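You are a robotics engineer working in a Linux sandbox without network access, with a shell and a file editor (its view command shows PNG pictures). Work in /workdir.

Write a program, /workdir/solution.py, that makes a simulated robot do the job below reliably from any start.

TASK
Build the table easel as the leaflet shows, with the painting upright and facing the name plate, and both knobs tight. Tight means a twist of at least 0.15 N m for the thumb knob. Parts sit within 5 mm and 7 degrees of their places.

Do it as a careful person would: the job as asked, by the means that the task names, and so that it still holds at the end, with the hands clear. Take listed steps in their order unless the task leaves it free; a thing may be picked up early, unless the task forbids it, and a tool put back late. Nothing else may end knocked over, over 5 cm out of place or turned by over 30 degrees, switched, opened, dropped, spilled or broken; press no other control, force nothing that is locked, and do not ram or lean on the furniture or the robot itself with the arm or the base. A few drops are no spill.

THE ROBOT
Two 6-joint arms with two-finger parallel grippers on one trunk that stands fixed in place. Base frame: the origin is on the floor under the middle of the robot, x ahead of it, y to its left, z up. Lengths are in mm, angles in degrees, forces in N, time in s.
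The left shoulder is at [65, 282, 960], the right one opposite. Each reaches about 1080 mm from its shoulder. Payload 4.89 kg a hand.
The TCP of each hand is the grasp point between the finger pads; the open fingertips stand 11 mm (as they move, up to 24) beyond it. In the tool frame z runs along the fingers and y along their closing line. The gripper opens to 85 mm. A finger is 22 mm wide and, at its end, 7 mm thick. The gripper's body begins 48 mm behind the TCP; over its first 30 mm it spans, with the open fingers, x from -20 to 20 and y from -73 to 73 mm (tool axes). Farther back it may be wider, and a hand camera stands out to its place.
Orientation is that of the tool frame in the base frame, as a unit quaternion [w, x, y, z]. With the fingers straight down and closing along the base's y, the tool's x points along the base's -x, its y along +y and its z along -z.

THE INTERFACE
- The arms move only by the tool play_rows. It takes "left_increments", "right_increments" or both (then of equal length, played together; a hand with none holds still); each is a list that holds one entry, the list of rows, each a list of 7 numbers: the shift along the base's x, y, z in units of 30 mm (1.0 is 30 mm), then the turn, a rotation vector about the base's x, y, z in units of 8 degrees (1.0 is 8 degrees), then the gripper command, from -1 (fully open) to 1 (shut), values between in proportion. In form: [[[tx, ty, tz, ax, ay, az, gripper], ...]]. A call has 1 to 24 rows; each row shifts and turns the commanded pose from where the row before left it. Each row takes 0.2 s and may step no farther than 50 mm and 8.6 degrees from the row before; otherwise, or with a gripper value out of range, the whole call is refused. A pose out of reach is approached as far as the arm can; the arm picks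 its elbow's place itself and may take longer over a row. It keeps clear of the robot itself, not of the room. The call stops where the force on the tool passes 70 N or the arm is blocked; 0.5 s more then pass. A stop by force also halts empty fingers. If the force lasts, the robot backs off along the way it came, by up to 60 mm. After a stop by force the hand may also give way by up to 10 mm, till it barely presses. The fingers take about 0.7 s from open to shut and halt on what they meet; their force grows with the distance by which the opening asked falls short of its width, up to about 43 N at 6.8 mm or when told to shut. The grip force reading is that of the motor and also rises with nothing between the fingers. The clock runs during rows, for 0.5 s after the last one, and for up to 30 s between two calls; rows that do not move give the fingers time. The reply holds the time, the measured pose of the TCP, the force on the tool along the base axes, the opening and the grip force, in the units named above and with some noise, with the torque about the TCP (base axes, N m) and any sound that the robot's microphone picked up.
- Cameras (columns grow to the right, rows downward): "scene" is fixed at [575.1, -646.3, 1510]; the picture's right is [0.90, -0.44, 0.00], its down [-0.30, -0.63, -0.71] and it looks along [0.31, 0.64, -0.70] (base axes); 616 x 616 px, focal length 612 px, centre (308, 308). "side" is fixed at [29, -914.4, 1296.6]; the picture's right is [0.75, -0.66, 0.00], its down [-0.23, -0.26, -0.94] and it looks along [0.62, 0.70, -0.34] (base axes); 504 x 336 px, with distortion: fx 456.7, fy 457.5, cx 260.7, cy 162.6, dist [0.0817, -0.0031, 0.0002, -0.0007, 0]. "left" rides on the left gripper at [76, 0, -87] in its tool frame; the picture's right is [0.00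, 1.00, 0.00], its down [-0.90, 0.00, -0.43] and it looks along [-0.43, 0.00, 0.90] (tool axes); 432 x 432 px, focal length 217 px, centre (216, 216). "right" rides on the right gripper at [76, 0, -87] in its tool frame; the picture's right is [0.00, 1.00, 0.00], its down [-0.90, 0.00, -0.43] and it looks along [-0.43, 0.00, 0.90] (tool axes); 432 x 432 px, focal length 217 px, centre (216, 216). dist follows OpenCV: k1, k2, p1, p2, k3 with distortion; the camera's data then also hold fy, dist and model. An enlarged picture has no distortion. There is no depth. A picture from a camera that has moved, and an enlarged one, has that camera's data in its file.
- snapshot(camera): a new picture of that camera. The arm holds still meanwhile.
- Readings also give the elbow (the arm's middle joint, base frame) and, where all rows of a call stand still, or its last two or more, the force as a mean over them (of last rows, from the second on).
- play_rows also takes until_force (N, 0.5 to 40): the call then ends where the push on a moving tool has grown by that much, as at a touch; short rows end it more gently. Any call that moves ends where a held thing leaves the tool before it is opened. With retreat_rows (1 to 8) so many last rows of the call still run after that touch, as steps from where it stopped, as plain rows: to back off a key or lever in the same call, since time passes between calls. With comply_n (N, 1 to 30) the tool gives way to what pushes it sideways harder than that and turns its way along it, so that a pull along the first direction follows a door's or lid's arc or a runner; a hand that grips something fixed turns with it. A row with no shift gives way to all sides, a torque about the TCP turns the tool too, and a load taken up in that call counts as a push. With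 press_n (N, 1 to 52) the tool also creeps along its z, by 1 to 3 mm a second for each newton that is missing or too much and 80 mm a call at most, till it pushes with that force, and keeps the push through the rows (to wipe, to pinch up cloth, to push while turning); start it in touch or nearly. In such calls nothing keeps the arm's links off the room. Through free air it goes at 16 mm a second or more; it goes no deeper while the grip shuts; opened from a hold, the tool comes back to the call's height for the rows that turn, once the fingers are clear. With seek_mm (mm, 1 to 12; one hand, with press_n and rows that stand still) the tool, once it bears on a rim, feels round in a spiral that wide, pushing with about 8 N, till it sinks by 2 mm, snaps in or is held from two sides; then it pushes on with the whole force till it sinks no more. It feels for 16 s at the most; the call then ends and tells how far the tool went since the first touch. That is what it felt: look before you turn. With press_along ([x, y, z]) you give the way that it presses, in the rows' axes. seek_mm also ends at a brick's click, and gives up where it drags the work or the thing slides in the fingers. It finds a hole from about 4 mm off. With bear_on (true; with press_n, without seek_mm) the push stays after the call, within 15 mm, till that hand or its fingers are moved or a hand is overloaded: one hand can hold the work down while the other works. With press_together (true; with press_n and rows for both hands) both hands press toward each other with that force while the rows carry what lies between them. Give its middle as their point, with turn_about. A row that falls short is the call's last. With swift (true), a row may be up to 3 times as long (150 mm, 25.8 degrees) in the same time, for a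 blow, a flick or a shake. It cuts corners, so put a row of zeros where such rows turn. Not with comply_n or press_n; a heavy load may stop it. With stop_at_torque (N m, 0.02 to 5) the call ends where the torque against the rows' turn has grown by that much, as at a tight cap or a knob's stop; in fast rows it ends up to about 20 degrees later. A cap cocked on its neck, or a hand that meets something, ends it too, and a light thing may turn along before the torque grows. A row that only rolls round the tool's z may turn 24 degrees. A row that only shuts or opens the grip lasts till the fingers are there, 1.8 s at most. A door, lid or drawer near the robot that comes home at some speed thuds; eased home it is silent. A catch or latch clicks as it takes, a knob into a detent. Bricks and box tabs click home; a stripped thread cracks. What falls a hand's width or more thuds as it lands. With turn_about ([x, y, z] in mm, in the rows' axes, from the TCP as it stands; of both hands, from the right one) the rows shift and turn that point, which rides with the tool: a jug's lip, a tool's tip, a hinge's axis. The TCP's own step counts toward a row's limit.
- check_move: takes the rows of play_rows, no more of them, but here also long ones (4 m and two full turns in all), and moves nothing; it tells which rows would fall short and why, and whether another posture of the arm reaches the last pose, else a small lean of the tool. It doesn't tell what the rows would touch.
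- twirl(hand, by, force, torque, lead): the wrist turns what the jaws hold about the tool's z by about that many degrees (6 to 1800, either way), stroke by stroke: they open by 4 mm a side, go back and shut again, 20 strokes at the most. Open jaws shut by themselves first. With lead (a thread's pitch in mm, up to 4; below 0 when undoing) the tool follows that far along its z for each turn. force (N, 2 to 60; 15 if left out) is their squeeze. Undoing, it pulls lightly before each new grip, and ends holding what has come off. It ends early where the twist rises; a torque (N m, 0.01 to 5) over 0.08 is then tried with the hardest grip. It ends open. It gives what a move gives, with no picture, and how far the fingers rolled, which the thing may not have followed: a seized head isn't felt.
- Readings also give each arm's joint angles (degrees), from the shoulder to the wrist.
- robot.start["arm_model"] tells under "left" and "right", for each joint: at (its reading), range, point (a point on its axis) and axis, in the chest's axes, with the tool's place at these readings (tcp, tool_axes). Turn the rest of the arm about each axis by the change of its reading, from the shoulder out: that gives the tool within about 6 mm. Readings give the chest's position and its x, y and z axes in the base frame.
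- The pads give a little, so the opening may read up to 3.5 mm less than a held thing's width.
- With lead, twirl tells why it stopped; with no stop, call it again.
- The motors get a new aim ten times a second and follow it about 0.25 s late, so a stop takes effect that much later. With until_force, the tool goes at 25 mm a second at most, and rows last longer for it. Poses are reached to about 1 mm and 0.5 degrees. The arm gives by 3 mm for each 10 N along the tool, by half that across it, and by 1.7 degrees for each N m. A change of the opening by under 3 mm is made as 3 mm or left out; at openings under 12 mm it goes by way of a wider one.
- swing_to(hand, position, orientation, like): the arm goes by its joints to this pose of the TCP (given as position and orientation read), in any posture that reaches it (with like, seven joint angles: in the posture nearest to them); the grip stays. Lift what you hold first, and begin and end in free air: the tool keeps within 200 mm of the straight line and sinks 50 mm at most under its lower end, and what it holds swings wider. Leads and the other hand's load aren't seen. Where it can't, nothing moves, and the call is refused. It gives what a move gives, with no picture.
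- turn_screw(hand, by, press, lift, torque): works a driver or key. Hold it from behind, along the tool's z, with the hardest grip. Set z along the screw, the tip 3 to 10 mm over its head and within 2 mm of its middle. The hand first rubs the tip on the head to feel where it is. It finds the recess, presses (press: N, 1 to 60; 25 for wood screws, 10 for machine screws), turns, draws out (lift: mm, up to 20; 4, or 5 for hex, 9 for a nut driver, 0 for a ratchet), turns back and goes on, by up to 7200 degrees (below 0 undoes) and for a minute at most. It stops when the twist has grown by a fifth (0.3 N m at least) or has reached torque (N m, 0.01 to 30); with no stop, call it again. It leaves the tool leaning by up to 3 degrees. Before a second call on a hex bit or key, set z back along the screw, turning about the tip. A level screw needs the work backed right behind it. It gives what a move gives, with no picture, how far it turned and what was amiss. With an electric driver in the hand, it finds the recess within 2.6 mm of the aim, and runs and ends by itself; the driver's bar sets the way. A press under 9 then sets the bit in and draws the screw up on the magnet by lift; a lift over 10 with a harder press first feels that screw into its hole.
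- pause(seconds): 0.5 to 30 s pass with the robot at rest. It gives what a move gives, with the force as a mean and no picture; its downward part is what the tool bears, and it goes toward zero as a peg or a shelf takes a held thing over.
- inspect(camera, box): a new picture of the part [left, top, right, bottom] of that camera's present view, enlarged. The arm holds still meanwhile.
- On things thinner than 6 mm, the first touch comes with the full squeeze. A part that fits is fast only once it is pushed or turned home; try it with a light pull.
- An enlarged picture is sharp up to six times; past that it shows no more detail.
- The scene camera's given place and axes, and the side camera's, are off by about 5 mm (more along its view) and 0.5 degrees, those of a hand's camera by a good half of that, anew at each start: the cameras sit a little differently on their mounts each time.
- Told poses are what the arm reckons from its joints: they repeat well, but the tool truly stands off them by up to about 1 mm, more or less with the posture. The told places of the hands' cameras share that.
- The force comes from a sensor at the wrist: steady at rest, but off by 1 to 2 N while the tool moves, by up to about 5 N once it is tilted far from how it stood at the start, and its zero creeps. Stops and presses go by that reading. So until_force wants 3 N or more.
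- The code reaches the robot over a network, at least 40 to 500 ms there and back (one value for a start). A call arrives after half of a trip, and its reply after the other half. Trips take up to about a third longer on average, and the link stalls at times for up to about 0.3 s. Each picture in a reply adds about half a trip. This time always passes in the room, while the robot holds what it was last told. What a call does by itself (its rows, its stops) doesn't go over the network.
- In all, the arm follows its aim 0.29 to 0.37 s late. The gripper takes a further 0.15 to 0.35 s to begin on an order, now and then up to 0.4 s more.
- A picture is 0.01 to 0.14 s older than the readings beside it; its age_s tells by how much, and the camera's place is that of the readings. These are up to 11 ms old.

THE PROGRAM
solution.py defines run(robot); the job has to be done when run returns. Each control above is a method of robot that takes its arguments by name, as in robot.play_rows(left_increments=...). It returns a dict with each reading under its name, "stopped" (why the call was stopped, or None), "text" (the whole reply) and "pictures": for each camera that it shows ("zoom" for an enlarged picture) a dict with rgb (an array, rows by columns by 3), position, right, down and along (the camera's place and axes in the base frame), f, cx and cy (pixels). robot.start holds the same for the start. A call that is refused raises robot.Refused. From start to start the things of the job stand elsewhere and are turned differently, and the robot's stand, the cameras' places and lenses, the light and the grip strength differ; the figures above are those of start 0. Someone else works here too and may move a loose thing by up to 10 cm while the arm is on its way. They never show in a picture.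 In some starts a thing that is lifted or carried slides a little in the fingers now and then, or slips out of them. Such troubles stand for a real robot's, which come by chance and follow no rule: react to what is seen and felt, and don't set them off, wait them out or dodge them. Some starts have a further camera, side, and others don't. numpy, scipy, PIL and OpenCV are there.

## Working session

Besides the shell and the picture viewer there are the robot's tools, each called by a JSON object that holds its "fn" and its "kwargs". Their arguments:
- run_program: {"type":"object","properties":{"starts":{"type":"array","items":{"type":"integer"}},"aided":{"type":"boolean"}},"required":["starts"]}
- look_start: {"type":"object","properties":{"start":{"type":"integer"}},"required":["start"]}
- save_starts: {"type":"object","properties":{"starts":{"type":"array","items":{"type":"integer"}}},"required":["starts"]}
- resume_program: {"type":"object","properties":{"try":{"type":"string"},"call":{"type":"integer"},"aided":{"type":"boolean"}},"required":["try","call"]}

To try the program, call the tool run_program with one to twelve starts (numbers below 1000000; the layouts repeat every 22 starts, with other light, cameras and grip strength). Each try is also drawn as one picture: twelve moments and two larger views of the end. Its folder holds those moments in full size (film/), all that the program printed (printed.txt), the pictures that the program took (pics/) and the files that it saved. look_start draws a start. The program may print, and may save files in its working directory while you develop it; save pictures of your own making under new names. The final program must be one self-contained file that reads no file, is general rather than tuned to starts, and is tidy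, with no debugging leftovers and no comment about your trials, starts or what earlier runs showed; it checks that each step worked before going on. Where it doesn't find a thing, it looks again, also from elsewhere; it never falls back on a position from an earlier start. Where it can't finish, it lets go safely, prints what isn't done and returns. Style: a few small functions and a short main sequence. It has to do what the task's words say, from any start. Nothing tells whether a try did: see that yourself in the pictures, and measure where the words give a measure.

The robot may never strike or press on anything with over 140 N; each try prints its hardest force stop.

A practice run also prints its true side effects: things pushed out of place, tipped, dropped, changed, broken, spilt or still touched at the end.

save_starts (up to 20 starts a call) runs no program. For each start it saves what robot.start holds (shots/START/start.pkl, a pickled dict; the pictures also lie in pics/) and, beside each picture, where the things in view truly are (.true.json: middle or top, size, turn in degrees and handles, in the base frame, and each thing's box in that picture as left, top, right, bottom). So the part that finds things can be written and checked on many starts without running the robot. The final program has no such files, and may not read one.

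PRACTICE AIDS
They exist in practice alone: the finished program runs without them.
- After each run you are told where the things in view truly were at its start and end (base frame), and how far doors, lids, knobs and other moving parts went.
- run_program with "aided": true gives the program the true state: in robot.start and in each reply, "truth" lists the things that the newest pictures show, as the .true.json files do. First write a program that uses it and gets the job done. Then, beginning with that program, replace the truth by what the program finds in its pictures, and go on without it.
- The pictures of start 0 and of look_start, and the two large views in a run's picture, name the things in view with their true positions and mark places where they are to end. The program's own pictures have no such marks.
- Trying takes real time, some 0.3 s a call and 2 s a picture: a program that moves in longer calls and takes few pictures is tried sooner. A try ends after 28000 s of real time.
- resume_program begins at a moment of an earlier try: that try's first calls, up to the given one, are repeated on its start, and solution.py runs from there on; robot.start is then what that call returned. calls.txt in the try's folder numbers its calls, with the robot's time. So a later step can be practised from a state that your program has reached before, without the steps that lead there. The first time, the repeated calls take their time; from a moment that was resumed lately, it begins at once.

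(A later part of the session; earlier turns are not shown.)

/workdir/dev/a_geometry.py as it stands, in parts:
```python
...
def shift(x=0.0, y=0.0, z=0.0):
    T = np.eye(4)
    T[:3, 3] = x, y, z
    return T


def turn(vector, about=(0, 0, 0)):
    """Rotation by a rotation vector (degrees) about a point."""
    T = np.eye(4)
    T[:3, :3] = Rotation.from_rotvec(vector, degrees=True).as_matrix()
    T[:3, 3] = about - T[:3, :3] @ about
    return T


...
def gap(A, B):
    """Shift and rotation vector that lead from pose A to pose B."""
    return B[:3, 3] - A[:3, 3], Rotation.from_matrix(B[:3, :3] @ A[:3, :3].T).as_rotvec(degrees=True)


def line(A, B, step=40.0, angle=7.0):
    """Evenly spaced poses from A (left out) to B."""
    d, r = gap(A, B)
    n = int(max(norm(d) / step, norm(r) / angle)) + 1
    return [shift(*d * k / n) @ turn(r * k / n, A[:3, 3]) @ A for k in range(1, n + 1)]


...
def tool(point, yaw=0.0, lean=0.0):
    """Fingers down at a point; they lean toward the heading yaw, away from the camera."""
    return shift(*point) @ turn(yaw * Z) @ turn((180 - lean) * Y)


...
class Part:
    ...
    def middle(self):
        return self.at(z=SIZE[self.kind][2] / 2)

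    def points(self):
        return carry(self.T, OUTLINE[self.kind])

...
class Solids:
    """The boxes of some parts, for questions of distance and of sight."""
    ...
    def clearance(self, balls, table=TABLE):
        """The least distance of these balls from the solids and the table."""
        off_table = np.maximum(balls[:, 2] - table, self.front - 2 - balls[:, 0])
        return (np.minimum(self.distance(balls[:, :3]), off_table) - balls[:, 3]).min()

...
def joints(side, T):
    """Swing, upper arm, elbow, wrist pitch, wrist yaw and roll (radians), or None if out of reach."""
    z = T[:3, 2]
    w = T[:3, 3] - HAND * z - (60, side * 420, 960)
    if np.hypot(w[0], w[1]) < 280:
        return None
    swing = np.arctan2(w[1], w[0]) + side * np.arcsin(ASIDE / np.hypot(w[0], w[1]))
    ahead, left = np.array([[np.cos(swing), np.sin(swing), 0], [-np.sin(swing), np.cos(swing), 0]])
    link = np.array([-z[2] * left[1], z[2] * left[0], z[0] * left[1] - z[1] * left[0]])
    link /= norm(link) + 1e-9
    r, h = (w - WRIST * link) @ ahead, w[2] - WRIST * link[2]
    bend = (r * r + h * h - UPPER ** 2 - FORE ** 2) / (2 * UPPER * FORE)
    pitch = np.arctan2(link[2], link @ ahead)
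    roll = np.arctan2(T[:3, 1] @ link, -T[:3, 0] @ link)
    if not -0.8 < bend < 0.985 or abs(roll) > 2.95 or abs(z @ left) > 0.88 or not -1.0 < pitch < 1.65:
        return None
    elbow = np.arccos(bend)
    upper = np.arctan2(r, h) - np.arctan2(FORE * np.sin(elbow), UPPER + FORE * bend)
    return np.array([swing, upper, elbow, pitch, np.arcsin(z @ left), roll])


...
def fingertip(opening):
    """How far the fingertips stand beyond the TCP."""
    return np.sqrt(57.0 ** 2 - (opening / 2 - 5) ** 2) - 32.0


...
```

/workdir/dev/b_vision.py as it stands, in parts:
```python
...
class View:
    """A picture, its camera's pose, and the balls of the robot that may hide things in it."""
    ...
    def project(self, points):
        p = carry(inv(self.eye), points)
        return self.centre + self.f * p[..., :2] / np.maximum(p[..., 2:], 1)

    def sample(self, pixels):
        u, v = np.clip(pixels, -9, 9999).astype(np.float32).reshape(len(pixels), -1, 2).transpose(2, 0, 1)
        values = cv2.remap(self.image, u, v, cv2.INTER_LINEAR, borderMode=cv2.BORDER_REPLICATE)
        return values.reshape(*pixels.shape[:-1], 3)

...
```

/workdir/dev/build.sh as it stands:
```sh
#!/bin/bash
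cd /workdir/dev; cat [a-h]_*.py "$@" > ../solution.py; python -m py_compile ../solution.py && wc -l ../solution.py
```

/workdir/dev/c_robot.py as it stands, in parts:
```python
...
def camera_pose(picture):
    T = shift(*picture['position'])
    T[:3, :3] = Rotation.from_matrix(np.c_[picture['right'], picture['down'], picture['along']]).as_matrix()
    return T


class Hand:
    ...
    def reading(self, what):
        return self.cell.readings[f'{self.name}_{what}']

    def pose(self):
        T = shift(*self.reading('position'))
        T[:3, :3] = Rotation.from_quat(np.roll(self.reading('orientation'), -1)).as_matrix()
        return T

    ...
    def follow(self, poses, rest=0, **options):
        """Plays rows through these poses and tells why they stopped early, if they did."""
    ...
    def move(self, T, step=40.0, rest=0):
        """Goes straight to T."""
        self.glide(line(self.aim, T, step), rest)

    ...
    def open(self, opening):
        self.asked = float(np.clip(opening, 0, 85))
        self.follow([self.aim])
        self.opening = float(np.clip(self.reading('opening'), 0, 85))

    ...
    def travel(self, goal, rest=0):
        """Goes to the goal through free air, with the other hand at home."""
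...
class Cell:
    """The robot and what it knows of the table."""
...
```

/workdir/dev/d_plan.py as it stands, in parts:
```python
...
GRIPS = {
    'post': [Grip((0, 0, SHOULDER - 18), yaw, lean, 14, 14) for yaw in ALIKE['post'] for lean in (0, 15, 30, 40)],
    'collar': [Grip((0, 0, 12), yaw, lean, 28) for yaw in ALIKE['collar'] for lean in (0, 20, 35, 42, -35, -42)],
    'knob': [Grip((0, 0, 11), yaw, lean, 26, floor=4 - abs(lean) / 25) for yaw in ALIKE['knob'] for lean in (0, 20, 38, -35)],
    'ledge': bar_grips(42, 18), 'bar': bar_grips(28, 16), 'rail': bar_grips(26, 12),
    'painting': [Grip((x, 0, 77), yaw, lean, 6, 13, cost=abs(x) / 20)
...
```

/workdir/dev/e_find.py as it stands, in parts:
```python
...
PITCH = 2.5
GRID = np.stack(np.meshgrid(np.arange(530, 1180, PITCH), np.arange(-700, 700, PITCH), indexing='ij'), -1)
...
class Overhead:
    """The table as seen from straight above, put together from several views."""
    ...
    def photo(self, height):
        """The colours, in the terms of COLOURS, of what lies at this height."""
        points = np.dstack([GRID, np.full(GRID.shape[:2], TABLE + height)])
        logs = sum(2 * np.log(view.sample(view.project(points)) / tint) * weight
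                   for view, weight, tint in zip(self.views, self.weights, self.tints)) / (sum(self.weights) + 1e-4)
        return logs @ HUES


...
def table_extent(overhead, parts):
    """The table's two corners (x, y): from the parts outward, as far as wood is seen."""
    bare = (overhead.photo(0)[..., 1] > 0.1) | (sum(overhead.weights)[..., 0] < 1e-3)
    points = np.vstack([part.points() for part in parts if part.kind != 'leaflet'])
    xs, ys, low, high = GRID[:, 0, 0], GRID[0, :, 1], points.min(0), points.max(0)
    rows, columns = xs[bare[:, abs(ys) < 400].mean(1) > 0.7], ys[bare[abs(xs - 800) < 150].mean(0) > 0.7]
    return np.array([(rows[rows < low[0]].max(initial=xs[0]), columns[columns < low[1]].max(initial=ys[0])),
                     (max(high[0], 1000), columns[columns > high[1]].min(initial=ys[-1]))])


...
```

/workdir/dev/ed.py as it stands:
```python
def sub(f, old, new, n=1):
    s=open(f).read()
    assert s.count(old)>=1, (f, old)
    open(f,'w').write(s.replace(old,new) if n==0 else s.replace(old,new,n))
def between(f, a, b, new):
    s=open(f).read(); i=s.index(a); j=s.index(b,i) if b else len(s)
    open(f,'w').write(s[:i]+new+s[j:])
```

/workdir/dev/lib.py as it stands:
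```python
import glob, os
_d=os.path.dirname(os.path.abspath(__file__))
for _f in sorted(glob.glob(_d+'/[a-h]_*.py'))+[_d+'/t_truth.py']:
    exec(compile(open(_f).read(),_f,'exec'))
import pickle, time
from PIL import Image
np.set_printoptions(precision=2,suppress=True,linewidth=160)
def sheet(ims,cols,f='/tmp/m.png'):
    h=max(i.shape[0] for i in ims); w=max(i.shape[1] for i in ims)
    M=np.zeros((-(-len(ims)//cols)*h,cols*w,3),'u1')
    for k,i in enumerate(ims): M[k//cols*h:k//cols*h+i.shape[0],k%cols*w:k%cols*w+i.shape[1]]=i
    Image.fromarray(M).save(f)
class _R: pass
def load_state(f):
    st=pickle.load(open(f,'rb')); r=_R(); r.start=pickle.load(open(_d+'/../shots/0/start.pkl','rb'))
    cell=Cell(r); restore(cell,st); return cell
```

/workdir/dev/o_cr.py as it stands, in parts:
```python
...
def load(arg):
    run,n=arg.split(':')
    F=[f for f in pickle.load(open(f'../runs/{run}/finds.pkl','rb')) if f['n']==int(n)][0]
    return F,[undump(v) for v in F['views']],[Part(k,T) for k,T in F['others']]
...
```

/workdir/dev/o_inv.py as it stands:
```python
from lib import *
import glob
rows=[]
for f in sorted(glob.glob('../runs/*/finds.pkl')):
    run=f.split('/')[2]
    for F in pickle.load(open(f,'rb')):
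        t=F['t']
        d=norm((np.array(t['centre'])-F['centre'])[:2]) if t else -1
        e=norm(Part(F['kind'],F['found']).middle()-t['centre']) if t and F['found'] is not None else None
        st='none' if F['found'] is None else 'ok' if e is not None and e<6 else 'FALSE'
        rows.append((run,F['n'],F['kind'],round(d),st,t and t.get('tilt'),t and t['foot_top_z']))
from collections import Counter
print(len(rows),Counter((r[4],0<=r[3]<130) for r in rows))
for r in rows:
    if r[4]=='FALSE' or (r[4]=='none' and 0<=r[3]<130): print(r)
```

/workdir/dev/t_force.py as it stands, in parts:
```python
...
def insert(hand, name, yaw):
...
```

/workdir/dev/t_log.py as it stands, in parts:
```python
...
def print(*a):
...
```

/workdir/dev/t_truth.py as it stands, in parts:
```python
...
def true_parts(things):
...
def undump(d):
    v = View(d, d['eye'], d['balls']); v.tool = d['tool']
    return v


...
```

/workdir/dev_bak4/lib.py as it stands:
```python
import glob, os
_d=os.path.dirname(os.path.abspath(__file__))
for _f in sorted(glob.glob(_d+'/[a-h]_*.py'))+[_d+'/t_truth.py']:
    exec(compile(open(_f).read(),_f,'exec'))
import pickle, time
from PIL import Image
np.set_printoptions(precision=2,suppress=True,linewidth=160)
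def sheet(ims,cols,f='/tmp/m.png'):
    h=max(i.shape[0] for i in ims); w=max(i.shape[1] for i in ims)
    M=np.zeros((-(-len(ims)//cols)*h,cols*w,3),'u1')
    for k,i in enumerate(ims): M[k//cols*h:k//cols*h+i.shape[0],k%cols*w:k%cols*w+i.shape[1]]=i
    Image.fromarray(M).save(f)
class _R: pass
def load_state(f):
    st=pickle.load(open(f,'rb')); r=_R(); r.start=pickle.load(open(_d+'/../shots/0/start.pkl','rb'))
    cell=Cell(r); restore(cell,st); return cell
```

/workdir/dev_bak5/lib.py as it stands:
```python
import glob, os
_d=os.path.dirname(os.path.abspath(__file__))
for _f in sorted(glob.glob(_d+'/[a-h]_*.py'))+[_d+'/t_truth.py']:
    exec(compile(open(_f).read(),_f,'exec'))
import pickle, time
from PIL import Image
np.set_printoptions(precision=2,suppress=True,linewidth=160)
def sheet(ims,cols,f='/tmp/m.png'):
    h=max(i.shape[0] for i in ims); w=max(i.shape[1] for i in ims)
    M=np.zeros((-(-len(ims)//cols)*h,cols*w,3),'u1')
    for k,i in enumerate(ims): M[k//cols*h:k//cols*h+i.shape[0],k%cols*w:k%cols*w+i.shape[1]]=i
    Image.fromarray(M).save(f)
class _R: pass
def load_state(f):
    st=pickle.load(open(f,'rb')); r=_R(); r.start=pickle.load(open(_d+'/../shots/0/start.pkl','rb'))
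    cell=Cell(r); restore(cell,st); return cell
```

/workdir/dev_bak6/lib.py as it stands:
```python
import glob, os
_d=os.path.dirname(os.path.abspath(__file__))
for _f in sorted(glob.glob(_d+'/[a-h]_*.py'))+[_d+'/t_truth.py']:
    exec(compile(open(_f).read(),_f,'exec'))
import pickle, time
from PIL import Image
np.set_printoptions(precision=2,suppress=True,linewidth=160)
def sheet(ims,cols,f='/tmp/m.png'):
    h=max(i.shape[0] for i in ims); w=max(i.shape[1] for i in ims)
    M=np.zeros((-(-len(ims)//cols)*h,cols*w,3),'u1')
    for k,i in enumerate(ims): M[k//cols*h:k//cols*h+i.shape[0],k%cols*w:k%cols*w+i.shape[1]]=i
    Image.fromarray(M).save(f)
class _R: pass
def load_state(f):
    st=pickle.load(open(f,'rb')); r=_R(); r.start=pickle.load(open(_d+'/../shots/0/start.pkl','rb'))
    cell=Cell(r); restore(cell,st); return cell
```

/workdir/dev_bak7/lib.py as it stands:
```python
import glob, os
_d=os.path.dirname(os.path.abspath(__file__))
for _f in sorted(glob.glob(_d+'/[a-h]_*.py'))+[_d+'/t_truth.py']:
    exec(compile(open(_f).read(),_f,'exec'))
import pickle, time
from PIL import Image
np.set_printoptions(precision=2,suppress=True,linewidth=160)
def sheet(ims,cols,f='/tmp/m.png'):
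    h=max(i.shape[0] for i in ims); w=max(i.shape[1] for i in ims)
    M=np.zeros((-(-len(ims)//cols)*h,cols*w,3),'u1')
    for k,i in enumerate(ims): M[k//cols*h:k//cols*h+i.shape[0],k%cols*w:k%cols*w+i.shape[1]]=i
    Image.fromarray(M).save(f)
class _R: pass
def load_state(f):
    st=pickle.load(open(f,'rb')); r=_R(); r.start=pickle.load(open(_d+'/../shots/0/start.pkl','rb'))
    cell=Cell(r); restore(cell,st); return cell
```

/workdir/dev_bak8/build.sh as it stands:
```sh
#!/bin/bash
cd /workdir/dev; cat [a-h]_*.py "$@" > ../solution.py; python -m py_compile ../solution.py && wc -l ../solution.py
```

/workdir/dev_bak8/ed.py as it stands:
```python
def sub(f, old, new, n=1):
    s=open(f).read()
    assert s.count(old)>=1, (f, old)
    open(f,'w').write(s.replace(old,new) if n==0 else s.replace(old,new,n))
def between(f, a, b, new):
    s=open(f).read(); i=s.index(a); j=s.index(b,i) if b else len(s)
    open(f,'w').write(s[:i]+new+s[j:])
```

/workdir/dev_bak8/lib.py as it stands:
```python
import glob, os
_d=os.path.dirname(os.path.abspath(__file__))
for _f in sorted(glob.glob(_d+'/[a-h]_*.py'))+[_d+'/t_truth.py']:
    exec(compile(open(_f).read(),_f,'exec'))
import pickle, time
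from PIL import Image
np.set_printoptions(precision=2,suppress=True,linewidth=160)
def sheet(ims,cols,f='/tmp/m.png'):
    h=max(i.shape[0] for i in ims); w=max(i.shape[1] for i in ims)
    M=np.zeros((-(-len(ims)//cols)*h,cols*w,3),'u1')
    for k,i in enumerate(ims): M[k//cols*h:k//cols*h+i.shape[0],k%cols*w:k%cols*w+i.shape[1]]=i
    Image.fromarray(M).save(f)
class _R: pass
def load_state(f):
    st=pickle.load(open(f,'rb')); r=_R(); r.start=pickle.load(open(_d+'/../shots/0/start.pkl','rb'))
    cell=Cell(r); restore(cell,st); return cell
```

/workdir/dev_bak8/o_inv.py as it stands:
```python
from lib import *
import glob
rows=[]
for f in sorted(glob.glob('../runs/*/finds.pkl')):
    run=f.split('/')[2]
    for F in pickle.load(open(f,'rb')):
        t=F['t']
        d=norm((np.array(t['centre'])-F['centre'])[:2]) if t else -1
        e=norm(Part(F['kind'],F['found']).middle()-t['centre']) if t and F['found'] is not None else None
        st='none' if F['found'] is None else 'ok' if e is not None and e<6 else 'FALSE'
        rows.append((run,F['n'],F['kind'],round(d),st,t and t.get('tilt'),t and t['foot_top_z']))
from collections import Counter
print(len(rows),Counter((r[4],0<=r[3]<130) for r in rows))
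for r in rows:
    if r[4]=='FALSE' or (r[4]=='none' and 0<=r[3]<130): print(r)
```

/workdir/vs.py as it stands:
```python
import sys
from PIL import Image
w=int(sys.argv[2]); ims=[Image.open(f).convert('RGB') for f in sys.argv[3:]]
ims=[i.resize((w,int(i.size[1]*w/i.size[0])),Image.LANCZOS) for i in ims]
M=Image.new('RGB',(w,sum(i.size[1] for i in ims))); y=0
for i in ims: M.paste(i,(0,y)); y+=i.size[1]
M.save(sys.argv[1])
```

```bash
cd /workdir/dev; cat > o_tab.py <<'EOF'
from lib import *
S=(44,23,46,25,48,30,34,35,14,16,18,19)
for s in S:
    D=pickle.load(open(f'../runs/015_start{s}/data.pkl','rb'))
    V=[undump(d) for d in D['survey']]; O=Overhead(V); P=true_parts(D['truth'])
    e=table_extent(O,P.values()); pts=np.vstack([p.points() for p in P.values()])
    hue=O.photo(0)[...,1]; ys=GRID[0,:,1]; xs=GRID[:,0,0]
    out=[]
    for lo,hi in((-400,-200),(-200,0),(0,200),(200,400)):
        prof=np.median(hue[:,(ys>lo)&(ys<hi)],axis=1)[:60]; d=-np.diff(prof); k=d.argmax(); w=np.maximum(d[max(k-2,0):k+3],0)
        out.append((xs[max(k-2,0):k+3]+1.25)@w/w.sum())
    print(s%22,e.ravel(),pts.min(0)[:2],np.round(out,1), prof[k-3:k+5])
EOF
python3 - <<'EOF'
from ed import *
sub('e_find.py',"""    points = np.vstack([part.points() for part in parts if part.kind != 'leaflet'])
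""","""    points = np.array([part.middle() for part in parts if part.kind != 'leaflet'])
""")
sub('e_find.py',"(max(high[0], 1000), columns","(max(high[0] + 30, 1000), columns")
EOF
python3 o_tab.py
```

```text
0 [ 577.5 -555.  1057.   695. ] [ 619.5  -375.05] [579.5 579.6 579.7 580.1] [ 0.13  0.13  0.13  0.13  0.05  0.02 -0.    0.  ]
1 [ 577.5 -505.  1000.   697.5] [ 615.17 -265.1 ] [579.6 580.1 645.8 581.1] [ 0.    0.12  0.12  0.08  0.01 -0.01 -0.02 -0.01]
2 [ 577.5 -505.  1017.   697.5] [ 600.73 -325.04] [580.9 580.4 579.8 579.6] [ 0.    0.    0.12  0.11  0.03  0.01 -0.01 -0.01]
3 [ 612.5 -555.  1036.   697.5] [ 669.75 -412.25] [628.5 628.6 628.8 629.2] [ 0.11  0.11  0.11  0.08  0.    0.03 -0.   -0.  ]
4 [ 575.  -520.  1018.   697.5] [ 634.47 -322.74] [579.5 579.1 578.7 578.8] [0.13 0.13 0.13 0.09 0.03 0.02 0.   0.01]
8 [ 577.5 -605.  1000.   645. ] [ 606.1  -451.57] [579.6 579.5 579.3 579.6] [0.14 0.14 0.14 0.12 0.05 0.02 0.   0.01]
12 [ 577.5 -555.  1000.   695. ] [ 603.67 -416.64] [663.9 579.2 579.5 579.7] [ 0.13  0.13  0.13  0.12  0.03  0.02 -0.01  0.  ]
13 [ 575.  -607.5 1000.   675. ] [ 632.9  -393.28] [580.4 579.7 578.9 578.1] [ 0.12  0.12  0.12  0.12  0.07  0.03  0.01 -0.01]
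14 [ 575.  -677.5 1006.   595. ] [ 635.56 -492.11] [580.5 579.8 578.7 579.6] [ 0.11  0.11  0.11  0.09  0.    0.01 -0.03 -0.  ]
16 [ 577.5 -700.  1000.   545. ] [ 581.98 -562.15] [580.  579.8 580.  579.8] [ 0.14  0.14  0.14  0.14  0.04  0.02 -0.    0.  ]
18 [ 577.5 -655.  1088.   595. ] [ 597.82 -421.74] [580.  647.1 579.7 580. ] [ 0.12  0.12  0.12  0.1   0.03  0.02 -0.02 -0.01]
19 [ 577.5 -700.  1000.   545. ] [ 602.82 -568.4 ] [580.4 579.9 579.8 580. ] [0.14 0.14 0.14 0.13 0.06 0.03 0.01 0.01]
```

```bash
cd /workdir/dev; ls ../runs/016_start10 ../runs/015_start14 | head -20 | tr '\n' ' '; python3 - <<'EOF'
from ed import *
between('e_find.py','def table_extent','def kind_of','''def table_extent(overhead, parts):
    """The table's two corners (x, y): from the parts outward, as far as wood is seen."""
    grey = np.where(sum(overhead.weights)[..., 0] < 1e-3, 1, overhead.photo(0)[..., 1])
    points = np.array([part.middle() for part in parts if part.kind != 'leaflet'])
    xs, ys, low, high = GRID[:, 0, 0], GRID[0, :, 1], points.min(0), points.max(0)
    rows = xs[np.percentile(grey[:, abs(ys) < 400], 35, axis=1) > 0.06]
    columns = ys[np.percentile(grey[abs(xs - 800) < 150], 35, axis=0) > 0.06]
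    return np.array([(rows[rows < low[0]].max(initial=xs[0]) + PITCH, columns[columns < low[1]].max(initial=ys[0])),
                     (max(high[0] + 30, 1000), columns[columns > high[1]].min(initial=ys[-1]))])


''')
EOF
cat > o_tab.py <<'EOF'
from lib import *
import glob
for f in sorted(glob.glob('../runs/01[456]_start*/data.pkl')):
    D=pickle.load(open(f,'rb'))
    if 'survey' not in D: continue
    V=[undump(d) for d in D['survey']]; O=Overhead(V); P=true_parts(D['truth'])
    e=table_extent(O,P.values())
    hue=O.photo(0)[...,1]; ys=GRID[0,:,1]; xs=GRID[:,0,0]
    prof=np.percentile(hue[:,abs(ys)<400],35,axis=1)
    k=np.searchsorted(xs,e[0,0])
    print(f[8:20],e.ravel(),'floor',prof[:k-1].min().round(3),prof[k-3:k+2],'wood max',prof[k+2:k+80].max().round(3))
EOF
python3 o_tab.py
```

```text
../runs/015_start14: calls.txt data.pkl film film.png pics printed.txt solution.py  ../runs/016_start10: calls.txt f002_ledge.jpg f003_ledge.jpg f004_base.jpg f005_base.jpg f006_post.jpg f007_base.jpg f008_post.jpg f009_post.jpg f010_post.jpg 015_start14/ [ 580.  -652.5 1006.   595. ] floor 0.0 [0.1  0.11 0.09 0.02 0.  ] wood max -0.001
015_start16/ [ 580.  -700.  1000.   542.5] floor 0.0 [ 0.13  0.13  0.12  0.04 -0.01] wood max 0.025
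015_start18/ [ 580. -655. 1088.  595.] floor 0.0 [0.12 0.12 0.11 0.05 0.02] wood max 0.017
015_start19/ [ 580. -700. 1000.  545.] floor 0.0 [0.13 0.13 0.12 0.05 0.02] wood max 0.018
015_start23/ [ 582.5 -502.5 1000.   697.5] floor 0.0 [ 0.12  0.12  0.06  0.01 -0.01] wood max 0.012
015_start25/ [ 630.  -552.5 1036.   695. ] floor 0.0 [ 0.1   0.1   0.06 -0.   -0.  ] wood max 0.018
015_start30/ [ 580.  -602.5 1000.   645. ] floor 0.0 [0.14 0.14 0.12 0.05 0.01] wood max 0.016
015_start34/ [ 580.  -555.  1000.   692.5] floor 0.0 [ 0.12  0.12  0.11  0.03 -0.  ] wood max 0.032
015_start35/ [ 580. -605. 1000.  645.] floor 0.0 [0.11 0.11 0.08 0.03 0.  ] wood max 0.006
015_start44/ [ 580.  -552.5 1057.   692.5] floor 0.0 [0.14 0.14 0.13 0.06 0.01] wood max 0.027
015_start46/ [ 580.  -505.  1017.   697.5] floor 0.0 [0.   0.12 0.11 0.04 0.01] wood max 0.01
015_start48/ [ 580.  -505.  1018.   697.5] floor 0.0 [0.13 0.12 0.09 0.03 0.01] wood max 0.011
```

```bash
cd /workdir/dev; grep -h "table \[" ../runs/02[0-8]*/log.txt | sed 's/.*table//' | awk '{print $2}' | sort | uniq -c; for d in ../runs/02[0-8]*; do [ -f $d/log.txt ] && echo "$(( ${d##*start} % 22 )) $(grep -m1 -h 'table \[' $d/log.txt | sed 's/.*table//')"; done | sort -n | awk 'NF>2{print $1,$3}' | uniq | tr '\n' ';'
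cat > /tmp/e.py <<'EOF'
import sys; sys.path.insert(0,'/workdir/dev')
from lib import *
for s in range(20):
    st=pickle.load(open(f'/workdir/shots/{s}/start.pkl','rb')); p=st['pictures']['scene']; v=View(p,camera_pose(p),np.zeros((0,4)))
    xs=np.arange(500,680,2.); P=np.array([[(x,y,740) for y in range(-450,0,10)] for x in xs])
    c=np.log(v.sample(v.project(P))); h=np.median(c[...,2]-c[...,0],axis=1); k=(-np.diff(h)).argmax()
    print(s,xs[k]+1,end='; ')
EOF
echo; python3 /tmp/e.py
```

```text
      1 552.5
      1 572.5
     57 575.
    127 577.5
      6 612.5
      1 622.5
     12 625.
      9 627.5
0 575.;0 577.5;1 575.;1 577.5;2 575.;2 577.5;3 552.5;3 612.5;3 627.5;4 575.;4 577.5;5 577.5;6 622.5;6 625.;7 575.;8 577.5;9 572.5;9 577.5;10 577.5;11 577.5;12 575.;13 575.;14 575.;14 577.5;15 577.5;16 575.;17 577.5;18 575.;18 577.5;19 577.5;20 577.5;21 577.5;
0 579.0; 1 583.0; 2 575.0; 3 627.0; 4 567.0; 5 653.0; 6 625.0; 7 575.0; 8 579.0; 9 577.0; 10 589.0; 11 587.0; 12 589.0; 13 585.0; 14 583.0; 15 571.0; 16 593.0; 17 567.0; 18 627.0; 19 583.0; 
```

```bash
cd /workdir/dev; python3 - <<'EOF'
from ed import *
sub('a_geometry.py',"self.front - 2 - balls","self.front - 4 - balls")
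sub('a_geometry.py',"""    return np.array([swing, upper, elbow, pitch, np.arcsin(z @ left), roll])""","""    return np.array([swing, upper, elbow, pitch, np.arcsin(z @ left), roll]) if upper + elbow + pitch < 4.66 else None""")
EOF
cat > t_x.py <<'EOF'

def run(robot):
    cell = Cell(robot)
    cell.table = np.array([(580, -555), (1045, 695)]); Solids.front = 580
    cell.parts = true_parts(robot.start['truth'])
    log = open('log.txt', 'w')
    def say_(*a):
        log.write(' '.join(map(str, a)) + '\n'); log.flush()
    np.set_printoptions(precision=1, suppress=True)
    hand, part = cell.hands[1], cell.parts['painting']
    grip = GRIPS['painting'][0]
    if joints(-1, part.T @ grip.T) is None: grip = GRIPS['painting'][3]
    hand.asked = 30
    hand.travel(shift(z=40) @ part.T @ grip.T); hand.move(part.T @ grip.T, 10, 2); hand.open(0)
    hand.move(shift(z=80) @ hand.aim, 20)
    hand.held, hand.hold = part, inv(grip.T); part.T = hand.aim @ hand.hold
    spot = shift(780, -490, 746) @ turn(40 * X)
    if joints(-1, spot @ grip.T) is None: spot = shift(780, -490, 746) @ turn(180 * Z) @ turn(-40 * X)
    hand.travel(shift(z=20) @ spot @ grip.T); hand.move(spot @ grip.T, 10, 2)
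    hand.held = None; hand.open(60); hand.move(hand.aim @ shift(z=-60), 10, 4)
    hand.travel(tool((700, -470, 900)))
    def truth():
        t = [t for t in robot.snapshot(camera='right')['truth'] if t['name'] == 'panel painting'][0]
        return shift(*t['centre']) @ turn(t['yaw'] * Z), t
    P, t = truth(); say_(t)
    def leg(P, motion, opening, force, yaw=0, lean=0, step=7):
        press = tool((0, 0, 3 + abs(lean) / 8), 90 + yaw, lean) @ shift(z=-fingertip(opening))
        if joints(-1, P @ press) is None or abs(joints(-1, P @ press)[5]) > 1.9: press = turn(180 * Z) @ press
        hand.asked = opening
        hand.move(shift(z=12) @ hand.aim, 10); hand.move(shift(z=12) @ P @ press, 30, rest=2)
        hand.follow(line(hand.aim, shift(z=-17) @ hand.aim, 4), until_force=5)
        hold = inv(P) @ hand.aim
        goal = shift(*motion[:2]) @ turn(motion[2] * Z, P[:3, 3]) @ P
        stops = 0
        for _ in range(6):
            if force:
                poses = [T @ hold for T in line(hand.aim @ inv(hold), goal, step, 4)]
                poses = [shift(z=hand.aim[2, 3] - T[2, 3]) @ T for T in poses]
                s = hand.follow([hand.aim] * 2 + poses, rest=1, press_n=force, press_along=[0, 0, -1])
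            else:
                deep = shift(z=P[2, 3] + press[2, 3] - 2 - (P @ hold)[2, 3])
                s = hand.follow(line(hand.aim, shift(z=(deep @ P @ hold)[2, 3] - hand.aim[2, 3]) @ hand.aim, 2) + [deep @ T @ hold for T in line(hand.aim @ inv(hold), goal, step, 4)], rest=1)
            F = hand.reading('force')
            if not s: break
            stops += 1
        hand.aim = hand.pose()
        Q, t = truth()
        d, r = gap(goal, Q)
        say_('  ', motion, 'lag', d[:2], '%.0f' % r[2], 'stops', stops, 'F', F, 'op', hand.reading('opening'))
        return Q
    for opening, force, lean in ((80, 10, 0), (80, 4, 0), (80, 0, 0), (80, 20, 0), (40, 10, 0), (0, 6, 0), (80, 6, 25)):
        say_('open', opening, 'force', force, 'lean', lean)
        for motion in ((50, 0, 0), (-50, 0, 0), (0, 40, 0), (0, -40, 0), (0, 0, 24), (0, 0, -24)):
            P = leg(P, motion, opening, force, 0, lean)
    hand.move(shift(z=60) @ hand.aim)
EOF
./build.sh t_truth.py t_x.py
```

```text
1931 ../solution.py
```

{"fn": "run_program", "kwargs": {"starts": [0], "aided": true}}

```text
start 0: the program crashed; ended at 48 s after 23 calls; force stops 0; side effects: none; picture: runs/030_start0/film.png
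truly, at the start (base frame, mm): easel base middle [882.0, 116.0, 755.0], turned 172.0 degrees; easel post middle [880.0, 378.0, 839.0], turned -78.0 degrees; collar middle [870.0, 474.0, 750.0], turned -88.0 degrees; easel post middle [903.0, 271.0, 839.0], turned -78.0 degrees; collar middle [1027.0, 270.0, 750.0], turned 158.0 degrees; easel ledge middle [695.0, 127.0, 749.0], turned -77.0 degrees; panel painting middle [789.0, -150.0, 791.0], turned -114.0 degrees; clamp bar middle [676.0, 407.0, 748.0], turned 75.0 degrees; top rail middle [805.0, -345.0, 746.0], turned 9.0 degrees; sun crest middle [892.0, 325.0, 787.0], turned -78.0 degrees; stamped name plate middle [725.0, -122.0, 765.0], turned -114.0 degrees; thumb knob middle [937.0, -51.0, 750.0], turned -79.0 degrees; thumb knob middle [633.0, -197.0, 750.0], turned -1.0 degrees; post block middle [892.0, 325.0, 753.0], turned -78.0 degrees; panel block middle [757.0, -136.0, 749.0], turned -114.0 degrees
truly, at the end (base frame, mm): easel base middle [882.0, 116.0, 755.0], turned 172.0 degrees; easel post middle [880.0, 378.0, 839.0], turned -78.0 degrees; collar middle [870.0, 474.0, 750.0], turned -88.0 degrees; easel post middle [903.0, 271.0, 839.0], turned -78.0 degrees; collar middle [1027.0, 270.0, 750.0], turned 158.0 degrees; easel ledge middle [695.0, 127.0, 749.0], turned -77.0 degrees; panel painting middle [778.0, -531.0, 743.0], turned 0.0 degrees; clamp bar middle [676.0, 407.0, 748.0], turned 75.0 degrees; top rail middle [805.0, -345.0, 746.0], turned 9.0 degrees; sun crest middle [892.0, 325.0, 787.0], turned -78.0 degrees; stamped name plate middle [725.0, -122.0, 765.0], turned -114.0 degrees; thumb knob middle [937.0, -51.0, 750.0], turned -79.0 degrees; thumb knob middle [633.0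, -197.0, 750.0], turned -1.0 degrees; panel block middle [757.0, -136.0, 749.0], turned -114.0 degrees
Traceback (most recent call last):
  File "solution.py", line 1930, in run
    P = leg(P, motion, opening, force, 0, lean)
  File "solution.py", line 1906, in leg
    hand.move(shift(z=12) @ hand.aim, 10); hand.move(shift(z=12) @ P @ press, 30, rest=2)
    ~~~~~~~~~^^^^^^^^^^^^^^^^^^^^^^^^^^^^
  File "solution.py", line 553, in move
    self.glide(line(self.aim, T, step), rest)
    ~~~~~~~~~~^^^^^^^^^^^^^^^^^^^^^^^^^^^^^^^
  File "solution.py", line 558, in glide
    raise Trouble(f'the {self.name} hand {stopped}')
<run_path>.Trouble: the right hand stopped in row 2 (right hand): the held thing left the tool; the commanded pose is now the measured one
```

```bash
cat /workdir/runs/030_start0/log.txt
```

```text
{'name': 'panel painting', 'centre': [781.0, -531.0, 743.0], 'size': [130.0, 6.0, 90.0], 'yaw': 0.0, 'tilt': 90, 'foot_top_z': [740.0, 746.0]}
open 80 force 10 lean 0
   (50, 0, 0) lag [-13.   0.] 0 stops 0 F [-3.8, 0.5, 9.0] op 78.8
   (-50, 0, 0) lag [11.  0.] 0 stops 0 F [3.7, -0.5, 10.9] op 79.9
```

```bash
cd /workdir/dev; python3 - <<'EOF'
from ed import *
sub('t_x.py','780, -490','780, -432',0)
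sub('t_x.py',"hand.move(shift(z=12) @ hand.aim, 10); hand.move","hand.follow(line(hand.aim, shift(z=12) @ hand.aim, 10)); hand.move(shift(z=6) @ hand.aim); hand.move")
sub('t_x.py',"(0, 40, 0), (0, -40, 0)","(0, -40, 0), (0, 40, 0)")
sub('t_x.py',"    hand.move(shift(z=60) @ hand.aim)","    hand.follow(line(hand.aim, shift(z=60) @ hand.aim))")
EOF
./build.sh t_truth.py t_x.py
```

```text
1931 ../solution.py
```

{"fn": "run_program", "kwargs": {"starts": [0], "aided": true}}

```text
start 0: the program crashed; ended at 227 s after 158 calls; force stops 0; side effects: none; picture: runs/031_start0/film.png
truly, at the start (base frame, mm): easel base middle [882.0, 116.0, 755.0], turned 172.0 degrees; easel post middle [880.0, 378.0, 839.0], turned -78.0 degrees; collar middle [870.0, 474.0, 750.0], turned -88.0 degrees; easel post middle [903.0, 271.0, 839.0], turned -78.0 degrees; collar middle [1027.0, 270.0, 750.0], turned 158.0 degrees; easel ledge middle [695.0, 127.0, 749.0], turned -77.0 degrees; panel painting middle [789.0, -150.0, 791.0], turned -114.0 degrees; clamp bar middle [676.0, 407.0, 748.0], turned 75.0 degrees; top rail middle [805.0, -345.0, 746.0], turned 9.0 degrees; sun crest middle [892.0, 325.0, 787.0], turned -78.0 degrees; stamped name plate middle [725.0, -122.0, 765.0], turned -114.0 degrees; thumb knob middle [937.0, -51.0, 750.0], turned -79.0 degrees; thumb knob middle [633.0, -197.0, 750.0], turned -1.0 degrees; post block middle [892.0, 325.0, 753.0], turned -78.0 degrees; panel block middle [757.0, -136.0, 749.0], turned -114.0 degrees
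truly, at the end (base frame, mm): easel base middle [882.0, 116.0, 755.0], turned 172.0 degrees; easel post middle [880.0, 378.0, 839.0], turned -78.0 degrees; collar middle [870.0, 474.0, 750.0], turned -88.0 degrees; easel post middle [903.0, 271.0, 839.0], turned -78.0 degrees; collar middle [1027.0, 270.0, 750.0], turned 158.0 degrees; easel ledge middle [695.0, 127.0, 749.0], turned -77.0 degrees; panel painting middle [774.0, -471.0, 743.0], turned -1.0 degrees; clamp bar middle [676.0, 407.0, 748.0], turned 75.0 degrees; top rail middle [805.0, -345.0, 746.0], turned 9.0 degrees; sun crest middle [892.0, 325.0, 787.0], turned -78.0 degrees; stamped name plate middle [725.0, -122.0, 765.0], turned -114.0 degrees; thumb knob middle [937.0, -51.0, 750.0], turned -79.0 degrees; thumb knob middle [633.0, -197.0, 750.0], turned -1.0 degrees; panel block middle [757.0, -136.0, 749.0], turned -114.0 degrees; leaflet middle [1127.0, -203.0, 873.0], turned -97.0 degrees
Traceback (most recent call last):
  File "solution.py", line 1930, in run
    P = leg(P, motion, opening, force, 0, lean)
  File "solution.py", line 1906, in leg
    hand.follow(line(hand.aim, shift(z=12) @ hand.aim, 10)); hand.move(shift(z=6) @ hand.aim); hand.move(shift(z=12) @ P @ press, 30, rest=2)
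                                                                                               ~~~~~~~~~^^^^^^^^^^^^^^^^^^^^^^^^^^^^^^^^^^^^^
  File "solution.py", line 553, in move
    self.glide(line(self.aim, T, step), rest)
    ~~~~~~~~~~^^^^^^^^^^^^^^^^^^^^^^^^^^^^^^^
  File "solution.py", line 558, in glide
    raise Trouble(f'the {self.name} hand {stopped}')
<run_path>.Trouble: the right hand stopped in row 3 (right hand): the held thing left the tool; the commanded pose is now the measured one
```

```bash
cat /workdir/runs/031_start0/log.txt
```

```text
{'name': 'panel painting', 'centre': [782.0, -469.0, 743.0], 'size': [130.0, 6.0, 90.0], 'yaw': 0.0, 'tilt': 90, 'foot_top_z': [740.0, 746.0]}
open 80 force 10 lean 0
   (50, 0, 0) lag [-6. -1.] 0 stops 0 F [-3.5, 0.8, 10.7] op 79.7
   (-50, 0, 0) lag [8. 0.] 0 stops 0 F [3.7, -0.3, 9.8] op 78.8
   (0, -40, 0) lag [-2.  1.] 0 stops 0 F [0.7, 4.0, 10.2] op 78.3
   (0, 40, 0) lag [ 2. -2.] 1 stops 0 F [-3.6, -1.9, 11.4] op 78.3
   (0, 0, 24) lag [0. 0.] -24 stops 0 F [0.6, 0.2, 10.3] op 78.8
   (0, 0, -24) lag [0. 0.] 24 stops 0 F [-1.0, -0.8, 10.6] op 79.1
open 80 force 4 lean 0
   (50, 0, 0) lag [-6. -1.] 0 stops 0 F [-1.4, -1.0, 3.3] op 80.5
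   (-50, 0, 0) lag [3. 0.] 0 stops 0 F [1.5, 0.0, 3.3] op 80.5
   (0, -40, 0) lag [0. 0.] 0 stops 0 F [0.5, 1.5, 3.6] op 80.5
   (0, 40, 0) lag [ 0. -1.] -1 stops 0 F [-0.8, -2.0, 4.9] op 80.5
   (0, 0, 24) lag [0. 0.] -23 stops 0 F [-0.1, -0.1, 4.0] op 80.5
   (0, 0, -24) lag [-1. -1.] 23 stops 0 F [-0.3, -0.4, 3.6] op 80.5
open 80 force 0 lean 0
   (50, 0, 0) lag [-2.  0.] 0 stops 0 F [-2.5, -0.1, 5.3] op 80.7
   (-50, 0, 0) lag [ 1. -1.] 0 stops 0 F [1.0, 0.1, 3.6] op 80.5
   (0, -40, 0) lag [0. 2.] 0 stops 0 F [-0.4, 2.3, 5.1] op 80.5
   (0, 40, 0) lag [-1. -1.] 0 stops 0 F [0.1, -1.8, 3.1] op 80.5
   (0, 0, 24) lag [0. 0.] -24 stops 0 F [0.7, -0.3, 5.2] op 80.5
   (0, 0, -24) lag [0. 1.] 24 stops 0 F [0.3, -0.1, 3.2] op 80.5
open 80 force 20 lean 0
   (50, 0, 0) lag [-10.   0.] 0 stops 0 F [-1.0, -0.2, 17.2] op 84.5
   (-50, 0, 0) lag [11. -1.] 0 stops 0 F [4.1, -0.2, 20.2] op 79.9
   (0, -40, 0) lag [-1.  4.] 0 stops 0 F [-1.2, 8.3, 20.2] op 79.9
   (0, 40, 0) lag [ 0. -5.] 0 stops 0 F [-0.8, -4.3, 20.3] op 79.9
   (0, 0, 24) lag [-2.  3.] -24 stops 0 F [0.1, 0.5, 17.6] op 83.2
   (0, 0, -24) lag [0. 0.] 23 stops 0 F [0.8, -1.6, 14.6] op 82.9
open 40 force 10 lean 0
```

```bash
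cd /workdir/dev; cat > /tmp/e.py <<'EOF'
import sys; sys.path.insert(0,'/workdir/dev')
from lib import *
fits=pickle.load(open('/workdir/runs/028_start127/fits.pkl','rb'))
for f in fits:
    if f['n'] in (80,81,82,83,84):
        T=f['views'][0]['tool']; q=joints(-1,T)
        print(f['n'],T[:3,3],T[:3,2],T[:3,1],q is not None and np.degrees(q))
for hand in (1,-1):
  for y in range(-600,601,50):
    ok=[phi for phi in range(-75,76,15) if joints(hand,tool((560,y,743),phi,90)@turn(90*Z)) is not None]
    print(hand,y,ok)
EOF
python3 /tmp/e.py; python3 o_inv.py 2>&1 | tail -30
```

```text
80 [ 726.78 -124.09  758.18] [ 0.01  0.   -1.  ] [-0.4  -0.92 -0.  ] [  13.4    47.29   82.07    0.4     0.01 -143.14]
81 [ 707.85 -162.87  758.28] [ 0.01 -0.   -1.  ] [-0.21 -0.98  0.  ] [  10.68   43.94   88.83    0.35   -0.17 -157.  ]
82 [ 678.1  -187.67  759.63] [ 0.01  0.   -1.  ] [ 0.05 -1.   -0.  ] False
83 [ 669.07 -190.92  759.24] [ 0.01  0.   -1.  ] [ 0.07 -1.   -0.  ] False
84 [ 660.7  -196.55  760.01] [ 0.   -0.02 -1.  ] [ 0.08 -1.    0.02] False
1 -600 []
1 -550 []
1 -500 []
1 -450 [-60]
1 -400 [-75, -60, -45, -30]
1 -350 [-75, -60, -45, -30, -15]
1 -300 [-75, -60, -45, -30, -15]
1 -250 [-75, -60, -45, -30, -15, 0]
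1 -200 [-75, -60, -45, -30, -15, 0]
1 -150 [-75, -60, -45, -30, -15, 0]
1 -100 [-75, -60, -45, -30, -15, 0]
1 -50 [-60, -15, 0]
1 0 [0]
1 50 [15]
1 100 [15]
1 150 []
1 200 []
1 250 []
1 300 []
1 350 []
1 400 []
1 450 []
1 500 []
1 550 []
1 600 []
-1 -600 []
-1 -550 []
-1 -500 []
-1 -450 []
-1 -400 []
-1 -350 []
-1 -300 []
-1 -250 []
-1 -200 []
-1 -150 []
-1 -100 [-15]
-1 -50 [-15]
-1 0 [0]
-1 50 [0, 15, 60]
-1 100 [0, 15, 30, 45, 60, 75]
-1 150 [0, 15, 30, 45, 60, 75]
-1 200 [0, 15, 30, 45, 60, 75]
-1 250 [0, 15, 30, 45, 60, 75]
-1 300 [15, 30, 45, 60, 75]
-1 350 [15, 30, 45, 60, 75]
-1 400 [30, 45, 60, 75]
-1 450 [60]
-1 500 []
-1 550 []
-1 600 []
('028_start131', 52, 'painting', 16, 'none', 0, [746.0, 836.0])
('028_start131', 53, 'painting', 179, 'FALSE', 0, [746.0, 836.0])
('028_start131', 57, 'painting', 187, 'FALSE', 0, [746.0, 836.0])
('028_start131', 65, 'painting', 1, 'none', 104, [740.0, 767.0])
('028_start131', 68, 'painting', 1, 'none', 104, [740.0, 767.0])
('028_start131', 69, 'painting', 1, 'none', 104, [740.0, 767.0])
('028_start131', 70, 'painting', 160, 'FALSE', 104, [740.0, 767.0])
('028_start131', 73, 'painting', 180, 'FALSE', 104, [740.0, 767.0])
('028_start131', 76, 'painting', 179, 'FALSE', 104, [740.0, 767.0])
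('028_start131', 79, 'painting', 84, 'none', 104, [740.0, 767.0])
('028_start131', 81, 'painting', 253, 'FALSE', 104, [740.0, 767.0])
('028_start133', 137, 'plate', 4, 'FALSE', 0, [758.0, 792.0])
('028_start134', 87, 'knob', 1014, 'FALSE', 45, [-7.0, 32.0])
('028_start134', 91, 'knob', 892, 'FALSE', 45, [-7.0, 32.0])
('028_start134', 93, 'knob', 892, 'FALSE', 45, [-7.0, 32.0])
('028_start134', 96, 'knob', 1194, 'FALSE', 45, [-7.0, 32.0])
('028_start134', 98, 'knob', 1194, 'FALSE', 45, [-7.0, 32.0])
('028_start134', 102, 'knob', 1237, 'FALSE', 45, [-7.0, 32.0])
('028_start134', 107, 'knob', 1412, 'FALSE', 45, [-7.0, 32.0])
('028_start134', 112, 'knob', 1587, 'FALSE', 45, [-7.0, 32.0])
('028_start135', 50, 'painting', 191, 'FALSE', 113, [740.0, 781.0])
('028_start135', 52, 'painting', 191, 'FALSE', 113, [740.0, 781.0])
('028_start135', 55, 'painting', 376, 'FALSE', 113, [740.0, 781.0])
('028_start135', 102, 'painting', 1115, 'FALSE', 0, [0.0, 90.0])
('028_start135', 105, 'painting', 799, 'FALSE', 0, [0.0, 90.0])
('028_start135', 110, 'painting', 906, 'FALSE', 0, [0.0, 90.0])
('028_start135', 115, 'painting', 658, 'FALSE', 0, [0.0, 90.0])
('028_start135', 119, 'painting', 1009, 'FALSE', 0, [0.0, 90.0])
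('028_start135', 126, 'painting', 964, 'FALSE', 0, [0.0, 90.0])
('028_start135', 131, 'painting', 1263, 'FALSE', 0, [0.0, 90.0])
```

```bash
cd /workdir/dev; cat o_re.py o_inv.py; python3 o_re.py -v 028_start131:65 2>&1 | tail -30; cd ..; python3 vs.py /tmp/m.png 1700 runs/028_start131/f065_find.jpg runs/028_start131/f067_find.jpg runs/028_start128/f058_find.jpg
```

```text
from lib import *
import sys, lib
from o_cr import load
def tilt(T): return round(float(np.degrees(np.arccos(np.clip(T[2,2],-1,1)))))
V='-v' in sys.argv
_s=lib.settle
def st(part,views,others,scale):
    m=part.middle(); r=_s(part,views,others,scale)
    if V and (scale<1 or norm(part.middle()-TR)<25 or norm(m-TR)<25): print('    settle',scale,m.round(),'->',part.middle().round(),tilt(part.T),r[0],round(r[1],2),borne(part,others),stands_out(part,views))
    return r
lib.settle=st
for arg in [a for a in sys.argv[1:] if a[0]!='-']:
    F,views,others=load(arg); t=F['t']; t0=time.time(); TR=np.array(t['centre'])
    p=next(find_fallen(Part(F['kind'],F['last']),F['guesses'],views,F['centre'],others,F.get('slack',0.15 if '-f' in sys.argv else 0)),None)
    print(arg,F['kind'],'d',round(norm((TR-F['centre'])[:2])),'true tilt',t.get('tilt'),'->',p and ('tilt %d err %.0f'%(tilt(p.T),norm(p.middle()-TR))),'%.0fs'%(time.time()-t0),flush=True)
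from lib import *
import glob
rows=[]
for f in sorted(glob.glob('../runs/*/finds.pkl')):
    run=f.split('/')[2]
    for F in pickle.load(open(f,'rb')):
        t=F['t']
        d=norm((np.array(t['centre'])-F['centre'])[:2]) if t else -1
        e=norm(Part(F['kind'],F['found']).middle()-t['centre']) if t and F['found'] is not None else None
        st='none' if F['found'] is None else 'ok' if e is not None and e<6 else 'FALSE'
        rows.append((run,F['n'],F['kind'],round(d),st,t and t.get('tilt'),t and t['foot_top_z']))
from collections import Counter
print(len(rows),Counter((r[4],0<=r[3]<130) for r in rows))
for r in rows:
    if r[4]=='FALSE' or (r[4]=='none' and 0<=r[3]<130): print(r)
    settle 1.0 [886. -72. 749.] -> [885. -70. 755.] 76 0 0.0 True True
    settle 1.0 [886. -72. 760.] -> [885. -70. 755.] 76 0 0.0 True True
    settle 1.0 [883. -72. 760.] -> [885. -70. 755.] 76 2404 0.64 True True
    settle 1.0 [886. -72. 760.] -> [885. -70. 755.] 76 0 0.0 True True
    settle 1.0 [883. -72. 760.] -> [884. -74. 760.] 72 2414 0.26 False True
    settle 1.0 [886. -72. 760.] -> [885. -70. 755.] 100 2282 0.29 False True
    settle 1.0 [877. -69. 776.] -> [877. -69. 771.] 71 2340 0.19 False True
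    settle 1.0 [874. -78. 776.] -> [876. -78. 770.] 106 2297 0.3 False True
    settle 1.0 [880. -69. 776.] -> [884. -72. 771.] 102 2380 0.26 False True
    settle 1.0 [880. -69. 776.] -> [882. -74. 769.] 74 2342 0.24 False True
    settle 1.0 [880. -75. 760.] -> [885. -73. 753.] 103 0 0.0 True True
    settle 0.5 [885. -70. 755.] -> [885. -70. 755.] 76 0 0.0 True True
    settle 0.5 [876. -78. 770.] -> [876. -78. 770.] 106 2300 0.33 False True
    settle 0.5 [885. -70. 755.] -> [885. -70. 755.] 103 2403 0.54 True True
    settle 0.5 [ 843. -105.  811.] -> [ 843. -104.  811.] 90 1693 0.25 False True
    settle 0.5 [884. -72. 771.] -> [883. -73. 774.] 100 2392 0.26 False True
    settle 0.5 [885. -70. 755.] -> [886. -70. 755.] 104 0 0.0 True True
    settle 0.5 [885. -70. 755.] -> [886. -70. 755.] 76 0 0.0 True True
    settle 0.5 [885. -70. 755.] -> [886. -70. 755.] 76 0 0.0 True True
    settle 0.5 [885. -70. 755.] -> [886. -70. 755.] 104 0 0.0 True True
    settle 0.5 [ 810. -205.  791.] -> [ 810. -207.  789.] 33 305 0.29 False True
    settle 0.5 [ 812. -187.  789.] -> [ 812. -187.  789.] 35 497 0.3 True True
    settle 0.5 [ 817. -182.  815.] -> [ 816. -182.  815.] 93 620 0.32 True True
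    settle 0.5 [ 817. -182.  815.] -> [ 816. -182.  815.] 87 621 0.33 True True
    settle 0.5 [ 825. -198.  814.] -> [ 825. -200.  813.] 90 398 0.25 True False
    settle 0.5 [ 810. -207.  789.] -> [ 810. -207.  788.] 33 291 0.3 False True
    settle 0.5 [ 810. -207.  789.] -> [ 810. -207.  788.] 147 292 0.32 False True
    settle 0.5 [ 810. -207.  789.] -> [ 810. -207.  789.] 147 291 0.3 False True
    settle 0.5 [ 810. -207.  789.] -> [ 810. -207.  788.] 33 292 0.3 False True
028_start131:65 painting d 1 true tilt 104 -> None 53s
```

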